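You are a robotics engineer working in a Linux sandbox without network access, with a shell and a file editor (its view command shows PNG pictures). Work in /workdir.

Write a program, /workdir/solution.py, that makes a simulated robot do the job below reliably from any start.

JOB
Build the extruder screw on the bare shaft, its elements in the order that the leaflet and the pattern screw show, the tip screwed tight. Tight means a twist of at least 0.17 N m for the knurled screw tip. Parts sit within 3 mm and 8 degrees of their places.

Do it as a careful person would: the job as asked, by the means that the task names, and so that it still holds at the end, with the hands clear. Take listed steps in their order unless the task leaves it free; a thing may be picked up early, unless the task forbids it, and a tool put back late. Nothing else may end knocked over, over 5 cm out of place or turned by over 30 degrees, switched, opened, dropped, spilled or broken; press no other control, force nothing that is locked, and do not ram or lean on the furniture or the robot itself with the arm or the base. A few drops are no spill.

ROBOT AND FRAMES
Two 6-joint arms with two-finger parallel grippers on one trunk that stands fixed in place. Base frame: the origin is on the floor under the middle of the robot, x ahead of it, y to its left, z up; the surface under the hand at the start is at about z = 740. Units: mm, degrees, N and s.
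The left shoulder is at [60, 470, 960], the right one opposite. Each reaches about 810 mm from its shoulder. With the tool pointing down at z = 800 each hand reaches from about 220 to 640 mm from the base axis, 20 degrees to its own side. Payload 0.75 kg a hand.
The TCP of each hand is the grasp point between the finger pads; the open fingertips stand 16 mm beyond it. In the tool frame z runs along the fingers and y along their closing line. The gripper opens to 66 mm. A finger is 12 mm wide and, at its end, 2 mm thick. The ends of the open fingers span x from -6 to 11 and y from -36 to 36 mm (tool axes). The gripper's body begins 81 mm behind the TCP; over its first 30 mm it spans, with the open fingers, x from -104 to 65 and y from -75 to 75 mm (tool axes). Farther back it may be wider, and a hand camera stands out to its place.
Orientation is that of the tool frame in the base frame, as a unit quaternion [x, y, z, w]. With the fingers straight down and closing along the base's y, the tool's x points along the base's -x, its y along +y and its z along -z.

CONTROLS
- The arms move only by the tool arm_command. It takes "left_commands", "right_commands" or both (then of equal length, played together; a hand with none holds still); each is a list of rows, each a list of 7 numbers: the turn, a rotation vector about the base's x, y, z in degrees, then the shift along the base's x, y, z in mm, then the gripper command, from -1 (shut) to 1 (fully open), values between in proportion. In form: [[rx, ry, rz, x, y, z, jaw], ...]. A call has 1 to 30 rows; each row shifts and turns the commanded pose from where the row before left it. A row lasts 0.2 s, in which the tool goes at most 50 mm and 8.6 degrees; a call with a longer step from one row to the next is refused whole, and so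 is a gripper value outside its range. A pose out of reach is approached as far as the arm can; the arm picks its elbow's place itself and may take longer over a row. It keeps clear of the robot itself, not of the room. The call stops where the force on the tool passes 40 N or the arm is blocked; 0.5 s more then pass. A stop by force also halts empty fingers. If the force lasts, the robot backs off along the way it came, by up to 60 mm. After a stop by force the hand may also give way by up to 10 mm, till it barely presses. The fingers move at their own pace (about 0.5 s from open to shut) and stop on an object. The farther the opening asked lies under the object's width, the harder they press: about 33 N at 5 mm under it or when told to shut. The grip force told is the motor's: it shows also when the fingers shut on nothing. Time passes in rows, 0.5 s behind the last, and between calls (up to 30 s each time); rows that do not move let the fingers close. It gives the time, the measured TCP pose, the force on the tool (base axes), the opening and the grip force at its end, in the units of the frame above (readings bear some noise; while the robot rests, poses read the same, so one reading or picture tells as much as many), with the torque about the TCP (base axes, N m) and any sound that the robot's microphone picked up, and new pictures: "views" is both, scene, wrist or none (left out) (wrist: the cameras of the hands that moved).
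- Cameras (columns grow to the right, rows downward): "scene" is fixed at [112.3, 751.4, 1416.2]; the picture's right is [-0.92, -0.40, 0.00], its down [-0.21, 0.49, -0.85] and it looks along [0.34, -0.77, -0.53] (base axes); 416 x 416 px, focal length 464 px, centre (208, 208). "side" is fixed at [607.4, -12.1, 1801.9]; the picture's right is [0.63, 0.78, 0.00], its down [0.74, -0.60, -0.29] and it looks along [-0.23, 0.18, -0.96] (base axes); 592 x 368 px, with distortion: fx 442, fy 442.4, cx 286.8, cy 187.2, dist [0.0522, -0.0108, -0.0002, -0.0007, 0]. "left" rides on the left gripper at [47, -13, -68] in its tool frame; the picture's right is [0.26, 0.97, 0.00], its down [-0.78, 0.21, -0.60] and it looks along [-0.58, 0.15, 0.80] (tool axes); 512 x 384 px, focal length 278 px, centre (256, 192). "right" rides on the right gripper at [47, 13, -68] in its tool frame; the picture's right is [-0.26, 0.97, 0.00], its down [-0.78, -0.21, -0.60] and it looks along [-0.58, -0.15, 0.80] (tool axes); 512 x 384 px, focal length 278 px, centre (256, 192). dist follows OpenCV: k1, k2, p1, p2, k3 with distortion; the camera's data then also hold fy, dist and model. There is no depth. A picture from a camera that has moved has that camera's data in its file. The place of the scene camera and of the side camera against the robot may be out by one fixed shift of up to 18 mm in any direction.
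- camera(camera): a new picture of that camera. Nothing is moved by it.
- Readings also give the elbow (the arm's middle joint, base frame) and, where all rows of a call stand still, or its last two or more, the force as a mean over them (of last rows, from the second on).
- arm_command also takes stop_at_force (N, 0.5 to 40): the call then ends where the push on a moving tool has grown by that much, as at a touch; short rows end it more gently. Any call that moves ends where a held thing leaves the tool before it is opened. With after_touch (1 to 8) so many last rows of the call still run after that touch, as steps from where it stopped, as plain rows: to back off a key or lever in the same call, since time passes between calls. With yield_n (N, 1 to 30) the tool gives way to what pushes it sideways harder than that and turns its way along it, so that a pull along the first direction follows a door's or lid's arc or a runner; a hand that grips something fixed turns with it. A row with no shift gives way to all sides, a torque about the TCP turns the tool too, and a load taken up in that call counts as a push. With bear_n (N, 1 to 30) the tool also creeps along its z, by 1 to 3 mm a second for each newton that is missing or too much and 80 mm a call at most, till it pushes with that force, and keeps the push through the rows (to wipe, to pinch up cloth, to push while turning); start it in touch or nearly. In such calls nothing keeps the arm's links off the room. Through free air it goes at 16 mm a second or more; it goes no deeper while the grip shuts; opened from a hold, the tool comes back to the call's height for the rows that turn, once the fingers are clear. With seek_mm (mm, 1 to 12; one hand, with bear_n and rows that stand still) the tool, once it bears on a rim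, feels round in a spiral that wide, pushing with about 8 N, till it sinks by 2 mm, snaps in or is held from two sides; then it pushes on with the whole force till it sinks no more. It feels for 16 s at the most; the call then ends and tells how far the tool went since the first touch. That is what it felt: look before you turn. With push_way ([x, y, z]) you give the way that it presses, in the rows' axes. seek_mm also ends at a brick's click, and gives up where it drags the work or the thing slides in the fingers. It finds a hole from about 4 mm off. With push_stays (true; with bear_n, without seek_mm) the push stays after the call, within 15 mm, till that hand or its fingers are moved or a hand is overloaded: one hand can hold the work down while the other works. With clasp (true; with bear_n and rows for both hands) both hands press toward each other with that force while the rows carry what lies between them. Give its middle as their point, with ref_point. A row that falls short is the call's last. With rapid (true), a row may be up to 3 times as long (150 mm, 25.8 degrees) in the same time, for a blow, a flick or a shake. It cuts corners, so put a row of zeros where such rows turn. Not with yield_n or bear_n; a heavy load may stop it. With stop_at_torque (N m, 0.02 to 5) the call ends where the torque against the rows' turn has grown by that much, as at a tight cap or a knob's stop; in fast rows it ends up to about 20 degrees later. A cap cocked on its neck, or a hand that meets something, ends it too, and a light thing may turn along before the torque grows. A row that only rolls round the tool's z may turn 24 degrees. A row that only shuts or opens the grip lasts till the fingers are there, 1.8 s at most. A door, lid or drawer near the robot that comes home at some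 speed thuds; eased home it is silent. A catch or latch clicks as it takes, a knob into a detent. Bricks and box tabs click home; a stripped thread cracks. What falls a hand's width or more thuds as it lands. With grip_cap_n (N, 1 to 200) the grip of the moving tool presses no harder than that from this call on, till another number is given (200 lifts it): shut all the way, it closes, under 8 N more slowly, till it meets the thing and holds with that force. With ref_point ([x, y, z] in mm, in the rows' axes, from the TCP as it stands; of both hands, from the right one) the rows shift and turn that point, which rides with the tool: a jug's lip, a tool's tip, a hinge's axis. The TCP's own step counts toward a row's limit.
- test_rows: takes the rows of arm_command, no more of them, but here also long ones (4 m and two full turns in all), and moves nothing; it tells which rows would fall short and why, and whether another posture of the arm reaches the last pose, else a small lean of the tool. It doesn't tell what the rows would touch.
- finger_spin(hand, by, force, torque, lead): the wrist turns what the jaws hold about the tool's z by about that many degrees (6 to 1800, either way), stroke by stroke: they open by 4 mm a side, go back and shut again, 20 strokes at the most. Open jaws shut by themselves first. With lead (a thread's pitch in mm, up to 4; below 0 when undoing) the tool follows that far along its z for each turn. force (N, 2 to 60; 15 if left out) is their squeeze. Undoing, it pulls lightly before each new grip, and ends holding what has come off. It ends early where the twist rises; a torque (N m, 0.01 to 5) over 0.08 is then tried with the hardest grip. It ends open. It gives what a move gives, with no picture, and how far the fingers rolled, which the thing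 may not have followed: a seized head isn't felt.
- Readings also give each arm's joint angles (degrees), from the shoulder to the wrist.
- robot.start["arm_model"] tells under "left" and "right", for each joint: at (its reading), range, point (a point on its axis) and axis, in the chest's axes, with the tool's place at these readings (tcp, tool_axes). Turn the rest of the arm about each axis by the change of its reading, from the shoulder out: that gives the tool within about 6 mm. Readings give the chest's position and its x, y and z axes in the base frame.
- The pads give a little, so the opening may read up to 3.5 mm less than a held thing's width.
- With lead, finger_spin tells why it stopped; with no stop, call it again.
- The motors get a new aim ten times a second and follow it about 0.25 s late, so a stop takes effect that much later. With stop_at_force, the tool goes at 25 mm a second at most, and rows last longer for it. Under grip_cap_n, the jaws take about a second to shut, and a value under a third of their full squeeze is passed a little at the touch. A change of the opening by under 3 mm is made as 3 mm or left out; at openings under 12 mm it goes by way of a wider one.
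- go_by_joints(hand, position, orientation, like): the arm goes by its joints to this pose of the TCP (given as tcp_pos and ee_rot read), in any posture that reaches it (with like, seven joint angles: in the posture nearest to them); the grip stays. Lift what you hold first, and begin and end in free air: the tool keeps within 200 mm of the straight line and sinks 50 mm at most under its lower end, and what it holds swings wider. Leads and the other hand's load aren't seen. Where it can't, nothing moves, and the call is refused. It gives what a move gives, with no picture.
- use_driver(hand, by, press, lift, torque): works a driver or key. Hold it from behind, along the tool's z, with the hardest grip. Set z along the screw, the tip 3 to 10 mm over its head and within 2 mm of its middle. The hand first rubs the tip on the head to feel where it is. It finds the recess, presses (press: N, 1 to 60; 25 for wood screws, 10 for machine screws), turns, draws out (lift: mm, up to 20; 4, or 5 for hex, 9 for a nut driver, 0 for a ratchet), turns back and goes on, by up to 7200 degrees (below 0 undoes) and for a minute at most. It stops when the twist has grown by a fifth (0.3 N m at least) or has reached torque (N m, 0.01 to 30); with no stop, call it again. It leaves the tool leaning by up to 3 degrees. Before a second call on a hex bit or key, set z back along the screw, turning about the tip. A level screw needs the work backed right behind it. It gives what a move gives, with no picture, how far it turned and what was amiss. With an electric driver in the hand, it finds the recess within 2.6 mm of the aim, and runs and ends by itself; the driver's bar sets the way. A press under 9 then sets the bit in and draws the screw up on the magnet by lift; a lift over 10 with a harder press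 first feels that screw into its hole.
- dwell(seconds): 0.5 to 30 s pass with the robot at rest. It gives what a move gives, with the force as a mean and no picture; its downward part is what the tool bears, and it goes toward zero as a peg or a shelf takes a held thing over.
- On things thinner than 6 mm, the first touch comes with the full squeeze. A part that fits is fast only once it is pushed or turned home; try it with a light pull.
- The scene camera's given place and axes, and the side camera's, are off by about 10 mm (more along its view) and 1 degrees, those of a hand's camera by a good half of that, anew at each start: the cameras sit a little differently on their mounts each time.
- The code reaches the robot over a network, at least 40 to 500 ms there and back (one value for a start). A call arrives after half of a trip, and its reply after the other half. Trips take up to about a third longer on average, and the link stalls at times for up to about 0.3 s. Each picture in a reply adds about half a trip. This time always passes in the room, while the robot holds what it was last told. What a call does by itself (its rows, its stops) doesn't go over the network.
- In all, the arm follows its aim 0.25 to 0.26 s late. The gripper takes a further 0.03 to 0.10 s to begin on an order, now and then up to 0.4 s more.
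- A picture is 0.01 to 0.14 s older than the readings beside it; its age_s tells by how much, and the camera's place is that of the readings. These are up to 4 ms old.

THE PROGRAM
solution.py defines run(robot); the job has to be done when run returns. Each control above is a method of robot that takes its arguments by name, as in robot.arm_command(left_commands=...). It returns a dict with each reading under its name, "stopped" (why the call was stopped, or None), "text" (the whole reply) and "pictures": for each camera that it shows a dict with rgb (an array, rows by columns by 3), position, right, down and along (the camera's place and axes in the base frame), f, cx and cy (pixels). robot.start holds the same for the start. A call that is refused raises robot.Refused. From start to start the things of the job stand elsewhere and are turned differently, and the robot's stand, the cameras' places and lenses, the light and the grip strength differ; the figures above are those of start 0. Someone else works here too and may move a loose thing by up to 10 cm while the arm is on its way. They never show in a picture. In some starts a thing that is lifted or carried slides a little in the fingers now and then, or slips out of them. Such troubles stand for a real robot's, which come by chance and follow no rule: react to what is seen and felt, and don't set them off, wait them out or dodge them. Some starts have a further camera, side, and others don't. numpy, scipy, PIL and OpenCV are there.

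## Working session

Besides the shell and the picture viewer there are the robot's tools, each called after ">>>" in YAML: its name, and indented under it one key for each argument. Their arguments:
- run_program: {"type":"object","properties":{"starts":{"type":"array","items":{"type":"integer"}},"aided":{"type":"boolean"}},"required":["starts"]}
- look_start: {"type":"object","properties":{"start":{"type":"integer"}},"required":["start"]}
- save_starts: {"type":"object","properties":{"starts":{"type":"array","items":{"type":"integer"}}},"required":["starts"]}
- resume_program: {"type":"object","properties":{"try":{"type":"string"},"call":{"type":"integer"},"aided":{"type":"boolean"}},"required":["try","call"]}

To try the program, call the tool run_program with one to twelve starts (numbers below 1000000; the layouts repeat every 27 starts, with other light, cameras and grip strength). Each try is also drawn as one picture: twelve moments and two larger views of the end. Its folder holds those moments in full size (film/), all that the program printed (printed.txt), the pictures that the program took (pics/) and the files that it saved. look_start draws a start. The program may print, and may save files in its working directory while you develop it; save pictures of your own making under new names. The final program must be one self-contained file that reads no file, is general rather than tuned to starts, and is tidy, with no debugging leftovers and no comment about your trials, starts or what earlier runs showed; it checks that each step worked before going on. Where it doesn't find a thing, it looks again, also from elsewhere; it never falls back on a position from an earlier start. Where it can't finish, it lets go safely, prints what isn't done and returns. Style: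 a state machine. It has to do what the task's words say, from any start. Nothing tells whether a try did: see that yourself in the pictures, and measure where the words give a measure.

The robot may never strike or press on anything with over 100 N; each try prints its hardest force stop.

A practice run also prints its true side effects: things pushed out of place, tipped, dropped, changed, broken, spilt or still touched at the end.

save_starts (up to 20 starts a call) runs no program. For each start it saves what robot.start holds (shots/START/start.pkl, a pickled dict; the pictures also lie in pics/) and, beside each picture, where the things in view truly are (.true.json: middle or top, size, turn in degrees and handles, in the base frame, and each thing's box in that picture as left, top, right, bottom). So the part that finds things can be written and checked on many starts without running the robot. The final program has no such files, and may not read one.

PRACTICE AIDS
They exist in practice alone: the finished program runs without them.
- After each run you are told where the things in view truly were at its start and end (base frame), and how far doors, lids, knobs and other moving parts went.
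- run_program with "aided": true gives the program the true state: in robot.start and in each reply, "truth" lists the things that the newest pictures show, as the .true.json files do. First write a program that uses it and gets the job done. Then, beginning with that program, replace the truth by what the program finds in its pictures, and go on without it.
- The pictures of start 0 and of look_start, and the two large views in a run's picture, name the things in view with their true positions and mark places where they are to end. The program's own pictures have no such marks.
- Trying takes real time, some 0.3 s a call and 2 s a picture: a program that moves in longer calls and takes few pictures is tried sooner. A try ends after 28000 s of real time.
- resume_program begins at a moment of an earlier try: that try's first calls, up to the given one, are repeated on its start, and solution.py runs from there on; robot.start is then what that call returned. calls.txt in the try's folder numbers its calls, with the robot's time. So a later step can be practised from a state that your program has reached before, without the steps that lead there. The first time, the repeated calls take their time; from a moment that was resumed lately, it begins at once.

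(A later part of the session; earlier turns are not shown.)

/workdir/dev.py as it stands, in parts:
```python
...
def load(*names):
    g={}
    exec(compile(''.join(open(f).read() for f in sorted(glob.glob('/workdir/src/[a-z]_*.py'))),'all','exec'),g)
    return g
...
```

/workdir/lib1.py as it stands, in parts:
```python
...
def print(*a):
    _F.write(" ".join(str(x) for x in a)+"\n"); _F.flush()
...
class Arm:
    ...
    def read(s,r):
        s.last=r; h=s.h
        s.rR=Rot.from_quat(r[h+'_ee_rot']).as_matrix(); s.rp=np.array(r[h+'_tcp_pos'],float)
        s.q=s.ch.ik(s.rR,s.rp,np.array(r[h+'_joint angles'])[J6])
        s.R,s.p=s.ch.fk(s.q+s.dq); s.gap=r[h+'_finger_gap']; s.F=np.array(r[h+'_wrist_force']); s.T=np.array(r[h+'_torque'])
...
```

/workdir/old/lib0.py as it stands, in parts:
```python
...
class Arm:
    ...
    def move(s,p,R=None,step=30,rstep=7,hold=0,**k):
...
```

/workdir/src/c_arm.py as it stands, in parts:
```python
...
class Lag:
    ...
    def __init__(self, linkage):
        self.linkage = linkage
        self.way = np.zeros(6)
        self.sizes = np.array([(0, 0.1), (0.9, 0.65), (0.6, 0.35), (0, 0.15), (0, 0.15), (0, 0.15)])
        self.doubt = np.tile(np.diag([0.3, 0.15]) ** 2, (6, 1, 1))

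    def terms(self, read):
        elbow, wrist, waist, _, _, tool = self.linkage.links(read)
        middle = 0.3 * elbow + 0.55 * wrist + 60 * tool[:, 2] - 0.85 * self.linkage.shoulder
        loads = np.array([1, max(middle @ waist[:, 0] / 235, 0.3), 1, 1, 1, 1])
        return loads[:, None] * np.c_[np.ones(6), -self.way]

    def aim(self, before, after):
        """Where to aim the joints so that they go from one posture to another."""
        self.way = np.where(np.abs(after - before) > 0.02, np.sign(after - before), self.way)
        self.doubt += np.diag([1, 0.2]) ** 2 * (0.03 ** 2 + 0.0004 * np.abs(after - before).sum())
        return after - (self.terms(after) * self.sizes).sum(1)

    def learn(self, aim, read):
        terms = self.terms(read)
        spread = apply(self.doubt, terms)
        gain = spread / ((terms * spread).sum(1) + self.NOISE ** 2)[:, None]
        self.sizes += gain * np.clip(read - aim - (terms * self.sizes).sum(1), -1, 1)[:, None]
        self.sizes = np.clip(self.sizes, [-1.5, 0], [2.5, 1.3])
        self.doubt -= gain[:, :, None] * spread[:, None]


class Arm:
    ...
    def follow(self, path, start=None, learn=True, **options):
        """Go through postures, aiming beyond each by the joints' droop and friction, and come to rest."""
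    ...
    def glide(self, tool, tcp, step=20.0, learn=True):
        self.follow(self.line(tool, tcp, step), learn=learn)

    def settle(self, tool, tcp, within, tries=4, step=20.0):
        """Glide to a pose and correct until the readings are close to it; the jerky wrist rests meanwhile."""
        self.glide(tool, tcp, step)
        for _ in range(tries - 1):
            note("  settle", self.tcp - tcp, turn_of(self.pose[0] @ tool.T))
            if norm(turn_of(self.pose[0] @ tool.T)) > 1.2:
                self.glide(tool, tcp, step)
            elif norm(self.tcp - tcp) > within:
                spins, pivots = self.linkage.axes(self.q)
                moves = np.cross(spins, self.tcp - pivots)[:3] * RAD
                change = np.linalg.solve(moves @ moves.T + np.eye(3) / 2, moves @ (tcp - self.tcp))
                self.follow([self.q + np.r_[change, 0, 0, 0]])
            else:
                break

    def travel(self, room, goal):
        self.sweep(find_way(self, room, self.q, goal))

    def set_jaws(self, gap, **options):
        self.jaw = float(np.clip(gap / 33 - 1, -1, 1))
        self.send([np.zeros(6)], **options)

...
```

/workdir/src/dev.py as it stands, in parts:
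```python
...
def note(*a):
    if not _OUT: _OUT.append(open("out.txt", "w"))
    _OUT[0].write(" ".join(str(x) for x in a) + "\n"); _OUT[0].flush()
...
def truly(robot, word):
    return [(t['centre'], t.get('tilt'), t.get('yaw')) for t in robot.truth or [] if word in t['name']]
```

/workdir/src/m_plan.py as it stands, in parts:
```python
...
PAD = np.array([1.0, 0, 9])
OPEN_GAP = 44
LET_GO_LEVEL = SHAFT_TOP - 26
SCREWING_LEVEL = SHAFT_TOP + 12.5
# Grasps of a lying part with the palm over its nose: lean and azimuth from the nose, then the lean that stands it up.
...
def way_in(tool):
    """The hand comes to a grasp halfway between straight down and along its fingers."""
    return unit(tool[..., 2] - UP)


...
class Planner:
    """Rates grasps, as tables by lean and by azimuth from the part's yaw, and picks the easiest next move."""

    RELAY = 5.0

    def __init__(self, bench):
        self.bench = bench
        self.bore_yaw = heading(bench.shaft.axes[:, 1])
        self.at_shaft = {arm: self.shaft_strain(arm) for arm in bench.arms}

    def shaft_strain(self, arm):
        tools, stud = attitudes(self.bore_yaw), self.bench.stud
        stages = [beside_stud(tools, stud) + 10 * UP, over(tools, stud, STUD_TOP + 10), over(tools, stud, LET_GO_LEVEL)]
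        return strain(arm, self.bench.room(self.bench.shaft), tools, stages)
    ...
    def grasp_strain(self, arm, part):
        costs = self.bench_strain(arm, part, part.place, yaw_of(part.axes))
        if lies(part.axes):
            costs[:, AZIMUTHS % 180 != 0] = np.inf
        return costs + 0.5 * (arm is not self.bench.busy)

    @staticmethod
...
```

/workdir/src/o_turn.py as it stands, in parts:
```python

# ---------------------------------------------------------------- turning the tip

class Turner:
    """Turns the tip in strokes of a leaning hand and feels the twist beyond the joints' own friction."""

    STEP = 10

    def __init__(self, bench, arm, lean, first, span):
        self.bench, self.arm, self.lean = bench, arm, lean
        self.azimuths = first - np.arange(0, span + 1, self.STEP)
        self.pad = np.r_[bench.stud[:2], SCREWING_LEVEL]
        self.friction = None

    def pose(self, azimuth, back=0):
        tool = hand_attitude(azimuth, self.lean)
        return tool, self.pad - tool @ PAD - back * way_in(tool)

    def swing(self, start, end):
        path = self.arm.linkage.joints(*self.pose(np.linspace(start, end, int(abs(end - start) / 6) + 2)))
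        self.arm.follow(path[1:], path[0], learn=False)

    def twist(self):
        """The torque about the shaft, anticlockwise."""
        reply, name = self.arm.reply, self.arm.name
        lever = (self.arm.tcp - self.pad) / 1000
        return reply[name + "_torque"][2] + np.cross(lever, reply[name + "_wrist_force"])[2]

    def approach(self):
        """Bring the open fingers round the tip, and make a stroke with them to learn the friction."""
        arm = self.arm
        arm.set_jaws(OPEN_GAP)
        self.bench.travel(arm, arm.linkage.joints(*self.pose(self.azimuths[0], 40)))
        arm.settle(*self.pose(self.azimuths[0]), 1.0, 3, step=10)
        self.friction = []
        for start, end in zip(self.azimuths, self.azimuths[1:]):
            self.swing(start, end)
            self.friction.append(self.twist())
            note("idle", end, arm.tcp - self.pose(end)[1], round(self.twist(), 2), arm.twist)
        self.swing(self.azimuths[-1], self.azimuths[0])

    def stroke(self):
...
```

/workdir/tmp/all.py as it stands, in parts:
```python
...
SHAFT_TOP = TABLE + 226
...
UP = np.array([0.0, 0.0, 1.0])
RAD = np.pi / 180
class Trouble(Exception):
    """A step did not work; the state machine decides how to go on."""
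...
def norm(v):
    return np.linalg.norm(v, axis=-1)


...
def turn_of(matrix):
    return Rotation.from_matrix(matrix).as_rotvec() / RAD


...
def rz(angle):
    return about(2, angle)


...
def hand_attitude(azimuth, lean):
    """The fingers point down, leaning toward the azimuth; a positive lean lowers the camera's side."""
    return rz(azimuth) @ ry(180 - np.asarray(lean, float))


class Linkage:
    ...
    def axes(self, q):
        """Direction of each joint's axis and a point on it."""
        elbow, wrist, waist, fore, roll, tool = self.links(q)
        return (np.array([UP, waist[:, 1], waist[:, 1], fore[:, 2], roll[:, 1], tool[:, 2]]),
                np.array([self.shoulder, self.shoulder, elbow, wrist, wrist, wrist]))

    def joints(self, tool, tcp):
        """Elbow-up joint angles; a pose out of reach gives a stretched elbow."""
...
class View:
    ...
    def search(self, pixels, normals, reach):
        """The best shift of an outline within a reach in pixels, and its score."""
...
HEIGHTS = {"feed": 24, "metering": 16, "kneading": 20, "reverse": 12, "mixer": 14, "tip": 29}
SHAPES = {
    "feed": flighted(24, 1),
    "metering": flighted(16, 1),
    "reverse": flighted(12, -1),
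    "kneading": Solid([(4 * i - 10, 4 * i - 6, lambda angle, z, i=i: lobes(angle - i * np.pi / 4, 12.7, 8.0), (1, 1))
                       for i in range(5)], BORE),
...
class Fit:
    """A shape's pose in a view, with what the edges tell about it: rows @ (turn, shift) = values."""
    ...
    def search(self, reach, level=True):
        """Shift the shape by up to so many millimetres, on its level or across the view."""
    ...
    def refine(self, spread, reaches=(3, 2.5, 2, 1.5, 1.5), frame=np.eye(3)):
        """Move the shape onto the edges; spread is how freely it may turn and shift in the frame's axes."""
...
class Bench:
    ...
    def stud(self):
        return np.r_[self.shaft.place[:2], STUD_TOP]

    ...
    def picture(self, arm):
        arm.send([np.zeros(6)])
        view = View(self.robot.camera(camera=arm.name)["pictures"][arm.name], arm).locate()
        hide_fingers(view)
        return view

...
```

>>> run_program:
  starts: [0]
  aided: true

```text
start 0: the program ran to its end; ended at 591 s after 294 calls; force stops 0; side effects: none; picture: runs/031_start0/film.png
truly, at the start (base frame, mm): feed element middle [485.0, 143.0, 752.0], turned -129.0 degrees; feed element middle [300.0, 29.0, 752.0], turned 28.0 degrees; metering element middle [443.0, 315.0, 748.0], turned -72.0 degrees; kneading block middle [337.0, 249.0, 750.0], turned 27.0 degrees; kneading block middle [227.0, 26.0, 750.0], turned 66.0 degrees; reverse element middle [366.0, -90.0, 746.0], turned 53.0 degrees; feed element middle [403.0, -23.0, 752.0], turned -144.0 degrees; metering element middle [404.0, 208.0, 748.0], turned -106.0 degrees; toothed mixer middle [258.0, 171.0, 747.0], turned 8.0 degrees; metering element middle [476.0, 37.0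, 748.0], turned 91.0 degrees; metering element middle [533.0, 159.0, 748.0], turned -173.0 degrees; knurled screw tip middle [474.0, -197.0, 752.0], turned -162.0 degrees
truly, at the end (base frame, mm): feed element middle [485.0, 143.0, 752.0], turned -129.0 degrees; feed element middle [300.0, 29.0, 752.0], turned 28.0 degrees; metering element middle [443.0, 315.0, 748.0], turned -72.0 degrees; kneading block middle [337.0, 249.0, 750.0], turned 27.0 degrees; kneading block middle [227.0, 26.0, 750.0], turned 66.0 degrees; reverse element middle [366.0, -90.0, 746.0], turned 53.0 degrees; feed element middle [403.0, -23.0, 752.0], turned -144.0 degrees; metering element middle [404.0, 208.0, 748.0], turned -106.0 degrees; toothed mixer middle [258.0, 171.0, 747.0], turned 8.0 degrees; metering element middle [476.0, 37.0, 748.0], turned 91.0 degrees; metering element middle [533.0, 159.0, 748.0], turned -173.0 degrees; knurled screw tip middle [474.0, -197.0, 752.0], turned -162.0 degrees
```

```bash
cd /workdir && cat runs/031_start0/out.txt
```

```text
s0 xy [1.08 0.82 0.44 0.65 0.64] z [2.72 0.88 1.14 0.7  0.79] [-0.02  0.09  0.81  0.59  0.55  0.3 ]
     [0.85 0.28 0.3  0.2  0.22] [ 0.5 -0.9 -0.1  0.1  0.2]
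     [0.63 0.81 0.32 0.32 0.28] [-2.5 -1.3 -2.5 -1.7 -0.8]
     [0.32 1.24 0.8  0.6  0.36] [ 4.9 -1.  -0.5  0.   1.6]
     [1.91 1.22 0.5  1.14 1.2 ] [-3.5 -0.9  0.5  0.  -0.1]
     [1.21 0.51 0.22 0.51 0.5 ] [-1.2 -0.4  0.5  0.  -0.4]
     [0.85 0.22 0.14 0.67 0.73] [-0.4  0.4  0.9  0.1 -0.6]
s1 xy [1.19 1.22 0.78 0.72 0.74] z [1.36 1.17 0.91 0.61 0.49] [0.02 0.09 0.82 0.61 0.48 0.49]
     [0.95 1.7  1.17 0.51 0.41] [1.8 1.8 1.3 0.2 0. ]
     [1.97 1.36 0.22 0.72 1.13] [ 1.2  0.2 -0.6 -1.1 -1. ]
     [0.85 1.43 0.1  0.42 0.86] [ 2.1  2.1 -1.6  0.7  0.2]
     [0.63 1.24 1.32 1.33 0.86] [-1.1 -0.1  0.2  0.3  0.4]
     [1.58 0.72 0.64 0.57 0.57] [-0.9  0.7 -0.6 -0.6 -0.5]
     [0.2  0.22 0.22 0.28 0.22] [ 0.2 -0.2 -0.1 -0.1 -0. ]
d1.6 xy [1.04 0.87 0.77 0.7  0.82] z [1.37 1.98 1.27 1.2  1.25] [-0.04  0.08  1.05  0.6   0.31  0.44]
     [1.14 1.22 0.67 0.42 0.8 ] [ 1.4 -2.3 -2.5 -2.5  1.1]
     [1.42 1.61 0.7  0.67 1.13] [-1.4 -2.6  0.9  0.7 -1.9]
     [1.3  0.2  0.89 0.94 0.14] [ 2.4  1.4 -0.6 -0.5 -1.9]
     [0.86 0.4  0.6  0.41 0.94] [ 1.   1.6 -1.5 -0.8 -0.1]
     [0.85 0.1  0.42 0.42 0.51] [ 0.5  1.1 -0.1 -0.9  0.5]
     [0.14 0.54 1.13 1.02 0.99] [-0.5 -2.4  0.  -0.4  0.8]
d2.2 xy [1.33 1.06 0.73 0.94 1.14] z [0.97 0.95 1.16 1.3  0.74] [-0.09  0.05  0.77  0.59  0.44  0.46]
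     [1.13 1.57 1.33 1.08 1.17] [ 0.9 -0.4  1.6  1.3 -1. ]
     [1.3  0.95 0.5  0.63 0.71] [-0.5 -1.6 -1.9 -0.2  0.3]
     [1.68 1.02 0.22 0.92 0.89] [ 1.3  0.7  0.1 -0.2 -0.3]
     [0.45 0.94 0.78 0.45 1.21] [-1.1  0.5  0.9 -2.6 -0.8]
     [0.67 0.32 0.36 0.78 0.61] [ 1.3 -1.  -0.2 -1.2  1.1]
     [2.06 1.17 0.58 1.42 1.8 ] [-0.   1.   1.   0.4 -0.5]
s0 xy [1.09 0.83 0.91 0.73 0.82] z [0.56 0.34 0.39 0.28 0.46] [-0.15  0.17  0.43  0.68  0.4   0.34]
     [0.7  0.54 0.64 0.61 0.71] [ 0.5 -0.6 -0.1  0.4  0.3]
     [1.43 0.91 0.94 0.58 0.57] [-0.5 -0.5  0.5  0.   0.3]
     [0.92 0.2  0.28 1.02 0.36] [ 0.7 -0.1 -0.4  0.2  0.5]
     [1.   0.92 0.2  0.76 0.63] [ 0.4 -0.1 -0.3  0.1  0.2]
     [1.53 1.35 1.75 0.58 1.5 ] [-0.8  0.2  0.4  0.3 -0.9]
     [0.64 0.61 0.7  0.7  0.64] [-0.3 -0.2 -0.5  0.4  0. ]
s1 xy [1.06 0.72 0.68 0.57 0.5 ] z [0.69 0.42 0.56 0.49 0.42] [-0.3   0.18  0.51  0.75  0.43  0.38]
     [0.14 0.41 0.32 0.32 0.22] [ 0.5  0.1 -0.   0.1  0.1]
     [0.61 0.51 0.63 0.58 0.3 ] [-0.7 -0.5 -0.4 -0.3 -0.1]
     [1.55 0.94 0.81 0.32 0.36] [ 0.7 -0.1 -1.2 -1.  -0.8]
     [0.61 0.51 0.3  0.3  0.2 ] [-0.4 -0.3 -0.2  0.   0.1]
     [1.4  0.51 0.81 0.81 0.81] [-1.2  0.8  0.3  0.3  0.2]
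     [1.25 1.12 0.94 0.81 0.72] [0.2 0.2 0.4 0.5 0.6]
d1.6 xy [1.16 0.52 1.02 0.91 0.41] z [0.66 0.29 0.16 0.26 0.23] [-0.15  0.13  0.56  0.67  0.21  0.31]
     [0.63 0.72 0.61 0.91 0.32] [-0.8  0.3 -0.3 -0.4 -0. ]
     [0.54 0.58 2.06 1.56 0.61] [ 0.3 -0.2 -0.1 -0.2  0. ]
     [2.04 0.28 0.58 0.99 0.32] [-0.5 -0.3  0.1 -0.2 -0.2]
     [0.81 0.57 0.86 0.36 0.54] [ 0.4 -0.3  0.2 -0.4 -0.4]
     [0.9  0.54 0.61 0.42 0.1 ] [ 1.2  0.2  0.1 -0.  -0.3]
     [1.35 0.32 0.45 0.64 0.4 ] [ 0.1 -0.4 -0.   0.1 -0.2]
d2.2 xy [1.06 0.74 0.95 0.51 0.53] z [0.23 0.43 0.45 0.36 0.39] [-0.11  0.12  0.33  0.69  0.17  0.47]
     [0.54 0.42 1.   0.32 0.92] [-0.3  0.3  0.1 -0.1  0.5]
     [1.75 0.41 1.58 0.6  0.36] [-0.4  0.6  0.7  0.3  0.2]
     [0.42 0.86 1.08 0.72 0.1 ] [-0.1 -0.1  0.6  0.5  0.2]
     [0.99 0.89 0.54 0.28 0.41] [ 0.1  0.8 -0.3 -0.1  0.7]
     [1.2  0.86 0.5  0.61 0.14] [-0.2  0.1  0.5  0.2  0.3]
     [0.89 0.82 0.41 0.36 0.73] [ 0.1  0.  -0.  -0.6 -0.1]
```

```bash
cd /workdir && grep -v settle runs/029_start0/out.txt | sed -n '72,240p' | awk '/begin/{printf "\n%s | ", $0} /tilt/{gsub(/\[[^]]*\] \(/,"(");printf "%s;", substr($0,6)} /undo/{printf "%s;", $0}' | cut -c1-260
```

```text
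 undo (-65.0, [84.0]);
begin 45 976.5 [0.32 0.36 0.47] [0.68 0.63 0.8  0.18] |  0.29 22.4 (-65.0, [83.0]); 0.18 22.2 (-74.0, [83.0]); 0.06 22.2 (-84.0, [83.0]); 0.1 22.2 (-94.0, [83.0]); 0.17 22.2 (-104.0, [83.0]);
begin 45 976.5 [-0.03  0.43  3.6 ] [0.75 0.61 0.79 0.26] |  0.28 22.6 (-104.0, [83.0]); 0.22 22.7 (-106.0, [83.0]); 0.22 23.0 (-107.0, [83.0]); 0.17 23.0 (-107.0, [82.0]); 0.23 22.6 (-107.0, [82.0]);
begin 45 976.5 [ 0.13  0.22 -0.49] [0.79 0.55 0.66 0.31] |  0.26 23.0 (-117.0, [83.0]); 0.23 23.0 (-126.0, [83.0]); 0.06 23.0 (-136.0, [83.0]); 0.12 22.9 (-141.0, [83.0]); 0.18 22.8 (-148.0, [83.0]);
begin 45 976.5 [-0.09  0.15  1.55] [0.73 0.56 0.75 0.34] |  0.38 23.0 (-148.0, [83.0]); 0.35 22.6 (-148.0, [83.0]); 0.15 22.7 (-148.0, [83.0]); 0.26 23.1 (-148.0, [83.0]); 0.24 22.8 (-148.0, [83.0]);
begin 45 976.5 [ 0.32  0.13 -0.47] [0.69 0.56 0.98 0.35] |  0.23 22.9 (-149.0, [83.0]); 0.06 22.4 (-149.0, [83.0]); 0.08 22.3 (-157.0, [83.0]); 0.14 22.3 (-166.0, [83.0]); 0.19 22.3 (-176.0, [83.0]);
begin 45 976.5 [-0.05 -0.4   0.26] [0.7  0.56 0.58 0.27] |  undo (-117.0, [83.0]);
begin 45 976.5 [-0.03 -0.13 -0.37] [0.65 0.56 1.12 0.29] |  undo (-87.0, [103.0]);
begin 45 976.5 [-0.2  -0.26 -0.  ] [0.67 0.56 0.72 0.34] |  undo (-40.0, [96.0]);
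begin 45 978.5 [0.75 0.47 2.09] [0.61 0.6  0.9  0.48] |  0.23 23.0 (-51.0, [95.0]); 0.13 23.0 (-61.0, [95.0]); 0.08 23.0 (-72.0, [95.0]); 0.08 23.0 (-81.0, [94.0]); 0.13 23.0 (-91.0, [94.0]);
begin 45 978.5 [ 0.48 -0.68 -0.37] [0.63 0.58 0.89 0.36] |  0.26 22.6 (-100.0, [94.0]); 0.25 22.6 (-108.0, [94.0]); 0.12 22.8 (-112.0, [94.0]); 0.17 23.1 (-113.0, [94.0]); 0.25 22.8 (-113.0, [94.0]);
begin 45 978.5 [-0.31 -0.19 -0.15] [0.66 0.58 0.89 0.36] |  0.31 23.0 (-113.0, [94.0]); 0.25 22.6 (-113.0, [94.0]); 0.1 22.7 (-114.0, [94.0]); 0.2 23.1 (-114.0, [94.0]); 0.25 22.9 (-114.0, [94.0]);
begin 45 978.5 [0.03 0.15 0.35] [0.68 0.58 0.79 0.36] |  0.33 23.0 (-114.0, [94.0]); 0.26 22.7 (-114.0, [94.0]); 0.15 22.7 (-115.0, [94.0]); 0.22 23.0 (-115.0, [94.0]); 0.26 22.9 (-115.0, [94.0]);
begin 45 978.5 [-0.29 -0.28 -1.54] [0.7  0.62 0.75 0.29] |  0.34 23.0 (-115.0, [94.0]); 0.23 22.7 (-115.0, [94.0]); 0.16 22.7 (-115.0, [94.0]); 0.21 23.0 (-116.0, [94.0]); 0.24 22.9 (-116.0, [94.0]);
begin 45 976.5 [0.33 0.26 1.07] [0.54 0.57 0.95 0.1 ] |  undo (-64.0, [94.0]);
begin 35 977.0 [-1.04  0.18 -1.17] [0.53 0.47 1.2  0.08] |  0.21 22.7 (-65.0, [94.0]); 0.13 22.6 (-74.0, [85.0]); 0.16 22.6 (-83.0, [81.0]); 0.13 22.3 (-92.0, [80.0]); 0.17 22.3 (-102.0, [80.0]);
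begin 35 977.0 [-0.03  0.31  0.62] [0.51 0.54 1.29 0.08] |  0.23 22.2 (-102.0, [80.0]); 0.16 22.2 (-110.0, [80.0]); 0.1 22.1 (-121.0, [80.0]); 0.08 22.2 (-130.0, [80.0]); 0.12 22.2 (-140.0, [80.0]);
begin 35 977.0 [ 0.2   1.13 -0.05] [0.63 0.52 0.82 0.1 ] |  0.26 23.6 (-140.0, [80.0]); 0.19 23.1 (-140.0, [80.0]); 0.17 22.9 (-147.0, [80.0]); 0.27 23.4 (-148.0, [80.0]); 0.14 22.7 (-148.0, [80.0]);
begin 35 977.0 [0.59 0.13 1.51] [0.79 0.53 0.13 0.08] |  0.32 23.0 (-148.0, [80.0]); 0.29 22.6 (-148.0, [80.0]); 0.36 22.8 (-148.0, [80.0]); 0.24 23.1 (-148.0, [80.0]); 0.27 22.8 (-148.0, [80.0]);
begin 35 977.0 [0.1  0.   0.05] [0.79 0.52 0.82 0.12] |  0.31 23.0 (-148.0, [80.0]); 0.23 22.6 (-148.0, [80.0]); 0.3 22.8 (-148.0, [80.0]); 0.23 23.1 (-148.0, [80.0]); 0.23 22.8 (-148.0, [80.0]);
begin 45 976.5 [-0.47  0.01 -0.1 ] [0.43 0.56 1.4  0.12] |  undo (-106.0, [81.0]);
begin 45 976.5 [ 0.67 -0.18 -3.55] [0.6  0.59 1.16 0.09] |  undo (-87.0, [96.0]);
begin 45 976.5 [-0.28  0.38  0.51] [0.58 0.61 1.59 0.09] |  undo (-27.0, [95.0]);
begin 55 976.5 [ 0.45 -0.32  1.19] [0.6  0.59 0.89 0.16] |  0.28 22.8 (-37.0, [95.0]); 0.14 22.8 (-47.0, [95.0]); 0.04 22.8 (-56.0, [95.0]); 0.16 22.7 (-66.0, [95.0]); 0.24 22.7 (-75.0, [95.0]);
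begin 55 976.5 [-1.24  1.3   1.13] [0.64 0.59 0.85 0.32] |  0.29 23.0 (-87.0, [95.0]); 0.3 23.0 (-96.0, [95.0]); -0.01 23.0 (-103.0, [94.0]); 0.23 23.0 (-110.0, [94.0]); 0.31 22.9 (-117.0, [94.0]);
begin 55 976.5 [ 0.14  0.32 -0.29] [0.63 0.57 0.65 0.33] |  0.31 23.1 (-123.0, [94.0]); 0.34 23.2 (-128.0, [94.0]); 0.08 23.3 (-130.0, [92.0]); 0.28 23.3 (-138.0, [84.0]); 0.26 22.6 (-141.0, [84.0]);
begin 55 976.5 [ 0.79 -0.18  0.61] [0.66 0.55 0.61 0.32] |  0.34 22.9 (-146.0, [84.0]); 0.36 22.3 (-146.0, [84.0]); 0.07 22.6 (-152.0, [84.0]); 0.14 22.7 (-161.0, [84.0]); 0.24 22.7 (-171.0, [84.0]);
begin 55 976.5 [-0.45 -0.19  0.32] [0.64 0.56 0.73 0.33] |  0.27 22.3 (-173.0, [84.0]); 0.24 22.3 (178.0, [84.0]); 0.08 22.3 (169.0, [84.0]); 0.13 22.4 (160.0, [84.0]); 0.22 22.4 (151.0, [84.0]);
begin 45 976.5 [ 0.36 -0.88 -0.44] [0.46 0.51 1.14 0.55] |  undo (165.0, [84.0]);
begin 45 980.0 [0.48 1.11 3.  ] [0.61 0.53 0.92 0.21] |  0.4 23.0 (165.0, [84.0]); 0.28 23.0 (165.0, [84.0]); 0.07 22.4 (165.0, [84.0]); 0.37 22.7 (165.0, [84.0]); 0.36 23.1 (165.0, [84.0]);
begin 45 980.0 [ 0.1  -0.26  0.07] [0.56 0.56 1.05 0.29] |  0.42 23.0 (165.0, [84.0]); 0.28 23.0 (165.0, [84.0]); 0.17 22.6 (165.0, [84.0]); 0.36 22.7 (165.0, [84.0]); 0.26 23.1 (165.0, [84.0]);
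begin 45 980.0 [ 0.28 -0.06  0.06] [0.56 0.54 0.94 0.29] |  0.53 23.0 (165.0, [84.0]); 0.23 23.0 (165.0, [84.0]); 0.08 22.6 (165.0, [84.0]); 0.27 22.7 (165.0, [84.0]); 0.32 23.1 (165.0, [84.0]);
begin 45 980.0 [ 0.07 -0.17  0.1 ] [0.64 0.58 0.78 0.28] |  0.36 23.0 (165.0, [84.0]); 0.19 23.0 (165.0, [84.0]); 0.12 22.6 (165.0, [84.0]); 0.23 22.7 (165.0, [84.0]); 0.34 23.1 (165.0, [84.0]);
begin 45 980.0 [ 0.69 -0.86 -1.28] [0.58 0.63 1.06 0.43] |  0.49 23.0 (165.0, [84.0]); 0.32 23.0 (165.0, [84.0]); 0.14 22.6 (165.0, [84.0]); 0.29 22.8 (165.0, [84.0]); 0.33 23.1 (165.0, [84.0]);
```

```bash
cd /workdir && cat > tmp/k.py <<'E'
from dev import *
import glob
for f in sorted(glob.glob('runs/*/log.pkl')):
    try:
        x=pickle.load(open(f,'rb'))
        log=x[1] if isinstance(x,tuple) else [(0,0,e[-1]) for e in x]
        g=[(r['left_grip_force'],r['right_grip_force']) for n,k,r in log if isinstance(r,dict) and 'left_grip_force' in r]
        print(f,np.max(g,0))
    except Exception as e: print(f,e)
E
./py tmp/k.py | tail -30; cat runs/024_start0/out.txt | tail -60
```

```text
runs/006_start3/log.pkl [0.2 0.2]
runs/007_start0/log.pkl [0.3 0.4]
runs/008_start0/log.pkl [33.9  0.2]
runs/009_start0/log.pkl [0.2 0.2]
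runs/010_start0/log.pkl [33.6  0.2]
runs/011_start0/log.pkl [ 0.2 33.3]
runs/012_start0/log.pkl [ 0.2 33.4]
runs/013_start0/log.pkl [33.2 33.2]
runs/014_start0/log.pkl [33.3 33.4]
runs/015_start0/log.pkl [33.6  0.2]
runs/016_start0/log.pkl [33.4  0.2]
runs/017_start0/log.pkl [33.8  0.2]
runs/018_start0/log.pkl [33.7  0.2]
runs/019_start0/log.pkl [ 0.2 33.7]
runs/021_start10/log.pkl [0.2 0.2]
runs/021_start11/log.pkl [0.1 0.2]
runs/021_start2/log.pkl [0.2 0.2]
runs/021_start21/log.pkl [0.2 0.2]
runs/021_start24/log.pkl [0.2 0.2]
runs/021_start7/log.pkl [0.2 0.2]
runs/022_start7/log.pkl [0.3 0.2]
runs/023_start30/log.pkl [0.2 0.2]
runs/023_start37/log.pkl [0.3 0.2]
runs/023_start48/log.pkl [0.2 0.2]
runs/023_start51/log.pkl [0.2 0.2]
runs/024_start0/log.pkl [33.9 33.4]
runs/026_start0/log.pkl zero-size array to reduction operation maximum which has no identity
runs/027_start0/log.pkl [ 0.3 33.7]
runs/030_start0/log.pkl [0.3 0.2]
runs/031_start0/log.pkl [0.3 0.2]
lower [390.64 102.58 959.06] [0.58 0.19 1.19] [1.0, -0.9, 4.1]
lower [390.64 102.58 954.06] [ 0.19 -0.42  2.2 ] [-0.5, -0.1, 4.0]
lower [390.64 102.58 949.06] [-0.01 -0.21  2.81] [1.0, -0.2, 4.0]
lower [390.64 102.58 944.06] [ 0.07 -0.11  2.42] [-0.4, -0.6, 3.9]
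lower [390.64 102.58 940.  ] [ 0.06 -0.31  1.4 ] [1.8, -0.1, 4.2]
STATE check 494 54
check metering 0.56 [ 0.26  0.31 -0.9 ]
STATE plan 497 54
move left metering [478.05  40.91 748.  ] -25 340 3.0 None
STATE pick 497 54
sight metering 0.69 1.0 [-0.91 -0.26  0.75] [ 0.03  0.01 -0.41]
sight metering 0.71 1.0 [-0.58 -0.09  0.39] [ 0.07  0.13 -0.76]
at grasp [-1.03  0.47 -1.81] [-0.42 -0.09  0.23]
grip metering 0.72 0.72 0.82 [ 0.3  -0.04 -0.1 ] [ 0.01 -0.   -0.21] [ 0.33 -0.03 -0.03] [-0.06 -0.28  0.57]
STATE thread 515 55
grip metering 0.68 0.68 0.82 [-0.01 -0.05  0.02] [ 0.04  0.13 -0.37] [-0.02 -0.05  0.01] [ 0.05  0.18 -0.44]
stud True
grip metering 0.69 0.69 0.82 [-0.03 -0.07 -0.02] [ 0.    0.31 -0.31] [-0.06 -0.06  0.1 ] [0.01 0.55 0.33]
stud True
shaft [390.54 102.46 750.  ] [0.13 0.37 0.5 ]
hover [0.48 0.28 5.18]
lower [390.66 102.83 969.5 ] [ 1.   -0.38 -1.1 ] [-2.1, 1.4, 0.6]
lower [390.66 102.83 964.5 ] [ 1.28 -0.32  0.35] [9.2, -6.5, 0.7]
lower [390.66 102.83 959.5 ] [ 1.05 -1.08  2.73] [7.7, -6.9, 1.8]
lower [390.66 102.83 954.5 ] [ 0.17 -0.57  0.54] [0.3, 1.1, 4.5]
lower [390.66 102.83 951.  ] [ 0.13 -0.32  1.57] [8.4, -5.6, 0.5]
STATE check 530 55
check metering 0.54 [ 0.04 -0.22 -0.7 ]
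STATE plan 533 56
move right tip [ 474.3  -195.17  752.3 ] -35 0 5.1 None
STATE pick 533 56
sight tip 0.37 1.0 [0.08 0.08 0.26] [-0.1   0.01  0.83]
sight tip 0.42 1.0 [-0.06 -0.11 -0.04] [-0.5  -0.16 -1.4 ]
at grasp [-1.44  0.77  0.  ] [ 0.   -0.    0.04]
grip tip 0.57 0.59 0.63 [ 0.58  0.11 -0.06] [ 0.36 -1.42  0.5 ] [0.51 0.13 0.05] [ 0.42 -2.33  1.35]
STATE thread 550 56
grip tip 0.49 0.51 0.63 [ 0.32  0.13 -0.07] [ 0.2  -0.04 -0.02] [-0.19  0.13 -0.08] [ 0.41  3.36 -1.67]
stud True
grip tip 0.5 0.54 0.63 [ 0.22  0.11 -0.01] [ 0.38 -0.04 -0.04] [-0.36  0.14 -0.01] [ 0.43  3.42 -1.82]
stud True
shaft [390.35 102.51 750.  ] [0.17 0.04 0.1 ]
hover [-0.02  0.34  2.35]
lower [390.52 102.54 969.1 ] [0.46 0.89 6.77] [2.7, 1.1, 7.5]
hover [-0.49  0.11  2.48]
lower [390.85 105.02 969.1 ] [0.01 1.77 8.1 ] [2.7, 2.4, 5.8]
hover [ 0.18 -0.14  5.01]
lower [390.2  100.06 969.1 ] [ 2.12 -0.9   8.13] [3.5, 2.6, 4.6]
hover [-1.06  0.03  3.77]
lower [388.04 102.87 969.1 ] [0.15 1.35 7.98] [1.4, -0.4, 5.9]
hover [-1.46  0.37  3.83]
lower [393.   102.22 969.1 ] [0.06 1.97 7.82] [4.2, 1.6, 10.4]
hover [ 0.89 -0.47  6.02]
lower [388.09 105.72 969.1 ] [0.7  1.91 7.73] [3.0, 2.3, 3.9]
hover [0.65 0.06 6.1 ]
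lower [392.96  99.37 969.1 ] [1.37 0.8  8.19] [3.3, 3.1, 7.9]
hover [ 0.43 -0.3   4.77]
lower [387.35 100.11 969.1 ] [-0.99  1.37  8.17] [4.8, 3.3, 4.8]
hover [-1.37 -0.24  2.48]
lower [393.7  104.98 969.1 ] [1.4  0.56 7.85] [0.2, 0.3, 3.7]
TROUBLE the tip doesn't go over the stud
```

```bash
cd /workdir
python - <<'E'
import re
p='/workdir/src/c_arm.py'; s=open(p).read()
s=s.replace("""[(0, 0.1), (0.9, 0.65), (0.6, 0.35), (0, 0.15), (0, 0.15), (0, 0.15)]""","""[(0, 0.1), (0.8, 0.6), (0.5, 0.35), (0, 0.15), (0, 0.15), (0, 0.15)]""")
s=s.replace("""        self.way = np.where(np.abs(after - before) > 0.02, np.sign(after - before), self.way)
""","""        self.way = np.sign(after - before) * (np.abs(after - before) > 0.04)
""")
s=s.replace("""        terms = self.terms(read)
        spread""","""        terms = self.terms(read) * np.abs(self.way)[:, None]
        spread""")
a=s.index("    def settle("); b=s.index("    def travel(")
s=s[:a]+'''    def nudge(self, tcp):
        """Correct the place with the three big joints; the elbow moves in jerks, so it rests if little is asked of it."""
        spins, pivots = self.linkage.axes(self.q)
        moves = np.cross(spins, self.tcp - pivots) * RAD
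        change = np.linalg.lstsq(moves[:3].T, tcp - self.tcp, rcond=None)[0]
        if abs(change[2]) < 0.25:
            change = np.linalg.lstsq(moves[:2].T, tcp - self.tcp, rcond=None)[0]
        self.follow([self.q + np.pad(change, (0, 6 - len(change)))])

    def settle(self, tool, tcp, within, tries=4, step=20.0):
        """Glide to a pose and correct until the readings are close to it."""
        self.glide(tool, tcp, step)
        for _ in range(tries - 1):
            if norm(turn_of(self.pose[0] @ tool.T)) > 1.5:
                self.glide(tool, tcp, step)
            elif norm(self.tcp - tcp) > within:
                self.nudge(tcp)

'''+s[b:]
open(p,'w').write(s)

p='/workdir/src/m_plan.py'; s=open(p).read()
s=s.replace("SCREWING_LEVEL = SHAFT_TOP + 12.5","SCREWING_LEVEL = SHAFT_TOP + 13.5")
s=s.replace('''    def __init__(self, bench):
        self.bench = bench
        self.bore_yaw''','''    def __init__(self, bench, failures):
        self.bench = bench
        self.whim, self.chance = max(failures - 1, 0), np.random.default_rng(failures)
        self.bore_yaw''')
s=s.replace('''        return costs + 0.5 * (arm is not self.bench.busy)
''','''        return costs + 0.5 * (arm is not self.bench.busy) + self.whim * self.chance.random(costs.shape)
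''')
s=s.replace('''picks the easiest next move."""
''','''picks the easiest next move.

    After failures the ratings are shaken, so that something else is tried.
    """
''')
open(p,'w').write(s)

open('/workdir/src/o_turn.py','w').write('''

# ---------------------------------------------------------------- turning the tip

class Turner:
    """Turns the tip in strokes of a leaning hand, with the fingertips just above the top element.

    The wrist's torque reading is too rough to tell when the tip is tight. The fingers tell it: at about twice
    the twist asked for they slip, and the knurl then pries them apart.
    """

    def __init__(self, bench, arm, lean, first, span):
        self.bench, self.arm, self.lean = bench, arm, lean
        self.azimuths = first - np.arange(0, span + 1, 10)
        self.pad = np.r_[bench.stud[:2], SCREWING_LEVEL]

    def pose(self, azimuth, back=0):
        tool = hand_attitude(azimuth, self.lean)
        return tool, self.pad - tool @ PAD - back * way_in(tool)

    def swing(self, start, end):
        path = self.arm.linkage.joints(*self.pose(np.linspace(start, end, int(abs(end - start) / 6) + 2)))
        self.arm.follow(path[1:], path[0], learn=False)

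    def sight(self):
        """Aim by a picture of the tip and the element under it, and give the gap between them."""
        view, kind = self.bench.picture(self.arm), self.bench.stack[-2]
        seat = self.pad - (SCREWING_LEVEL - SHAFT_TOP) * UP
        tip = Fit(view, SHAPES["tip"], np.eye(3), seat + (HEIGHTS["tip"] / 2 + 3) * UP).search(6, level=False)
        tip.refine([0.3, 0.3, 0.01, 1, 1, 1])
        top = Fit(view, SHAPES[kind], rz(90) @ self.bench.shaft.axes, seat - HEIGHTS[kind] / 2 * UP).search(4, level=False)
        top.refine([0.3, 0.3, 4, 1, 1, 1])
        gap = tip.place[2] - top.place[2] - (HEIGHTS["tip"] + HEIGHTS[kind]) / 2
        note("sight tip", round(tip.score, 2), round(top.score, 2), tip.place, top.place, round(gap, 2), truly(self.bench.robot, "tip"))
        if min(tip.score, top.score) < 0.25:
            return None
        self.pad = np.r_[tip.place[:2], top.place[2] + HEIGHTS[kind] / 2 + SCREWING_LEVEL - SHAFT_TOP]
        return gap

    def approach(self):
        """Bring the open fingers round the tip and look at it from both ends of the stroke."""
        arm, first, last = self.arm, self.azimuths[0], self.azimuths[-1]
        arm.set_jaws(OPEN_GAP)
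        self.bench.travel(arm, arm.linkage.joints(*self.pose(last, 40)))
        arm.settle(*self.pose(last), 1.5, 2, step=10)
        gaps = [self.sight()]
        self.swing(last, first)
        if gaps + [self.sight()] == [None, None]:
            raise Trouble("the tip is not seen between the fingers")

    def take_hold(self):
        """Grip at the right height: lower, the fingers would catch the element; higher, they would slip too soon."""
        arm, (tool, tcp) = self.arm, self.pose(self.azimuths[0])
        for _ in range(12):
            miss = arm.tcp - tcp
            if abs(miss[2]) < 1.1 and norm(miss) < 2.2:
                arm.set_jaws(0)
                note("hold", _, miss, arm.tcp - tcp, arm.gap)
                if not 20 < arm.gap < 26:
                    raise Trouble("the tip is not between the fingers")
                return
            arm.nudge(tcp)
        raise Trouble("the hand doesn't settle at the tip")

    def stroke(self):
        """Grip, turn clockwise, let go and swing back; gives the angle turned and whether the fingers slipped."""
        arm, gaps, slipped = self.arm, [], False
        self.take_hold()
        for start, end in zip(self.azimuths, self.azimuths[1:]):
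            gaps.append(arm.gap)
            self.swing(start, end)
            slipped = arm.gap > min(gaps) + 0.25
            if slipped:
                break
        note("stroke", np.array(gaps + [arm.gap]), slipped, arm.tcp - self.pose(end)[1], truly(self.bench.robot, "tip"))
        arm.set_jaws(OPEN_GAP)
        self.swing(end, self.azimuths[0])
        return self.azimuths[0] - end, slipped

    def leave(self):
        self.arm.glide(*self.pose(self.azimuths[0], 40))
''')
E
cat > tmp/k.py <<'E'
from dev import *
st,log=pickle.load(open('runs/024_start0/log.pkl','rb'))
print([(t['name'][:4],t['centre'],t['yaw']) for t in [r for n,k,r in log if r.get('truth')][-1]['truth']])
print(log[5][2].keys()); print(log[5][2]['text'])
E
./py tmp/k.py; tail -5 runs/024_start0/printed.txt | cut -c1-1500; ls runs/027_start0/states runs/024_start0/states
```

```text
[('feed', [390.0, 100.0, 776.0], -90.0), ('feed', [390.0, 100.0, 800.0], -90.0), ('mete', [390.0, 100.0, 820.0], 89.0), ('knea', [390.0, 100.0, 838.0], -92.0), ('knea', [390.0, 100.0, 858.0], 90.0), ('reve', [390.0, 100.0, 873.0], 90.0), ('feed', [390.0, 100.0, 891.0], -87.0), ('mete', [390.0, 100.0, 911.0], -90.0), ('toot', [390.0, 100.0, 926.0], 89.0), ('mete', [390.0, 100.0, 957.0], 90.0), ('mete', [390.0, 100.0, 941.0], 89.0), ('knur', [395.0, 103.0, 995.0], -92.0), ('leaf', [716.0, 162.0, 873.0], -89.0)]
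dict_keys(['stopped', 'text', 'taken', 'truth', 'pictures'])
taken
runs/024_start0/states:
0.z
100.z
109.z
112.z
122.z
125.z
141.z
161.z
164.z
181.z
202.z
205.z
221.z
240.z
243.z
258.z
276.z
279.z
292.z
312.z
315.z
328.z
346.z
349.z
363.z
383.z
386.z
401.z
421.z
424.z
438.z
458.z
461.z
476.z
494.z
497.z
515.z
530.z
533.z
550.z
60.z

runs/027_start0/states:
550.z
569.z
572.z
```

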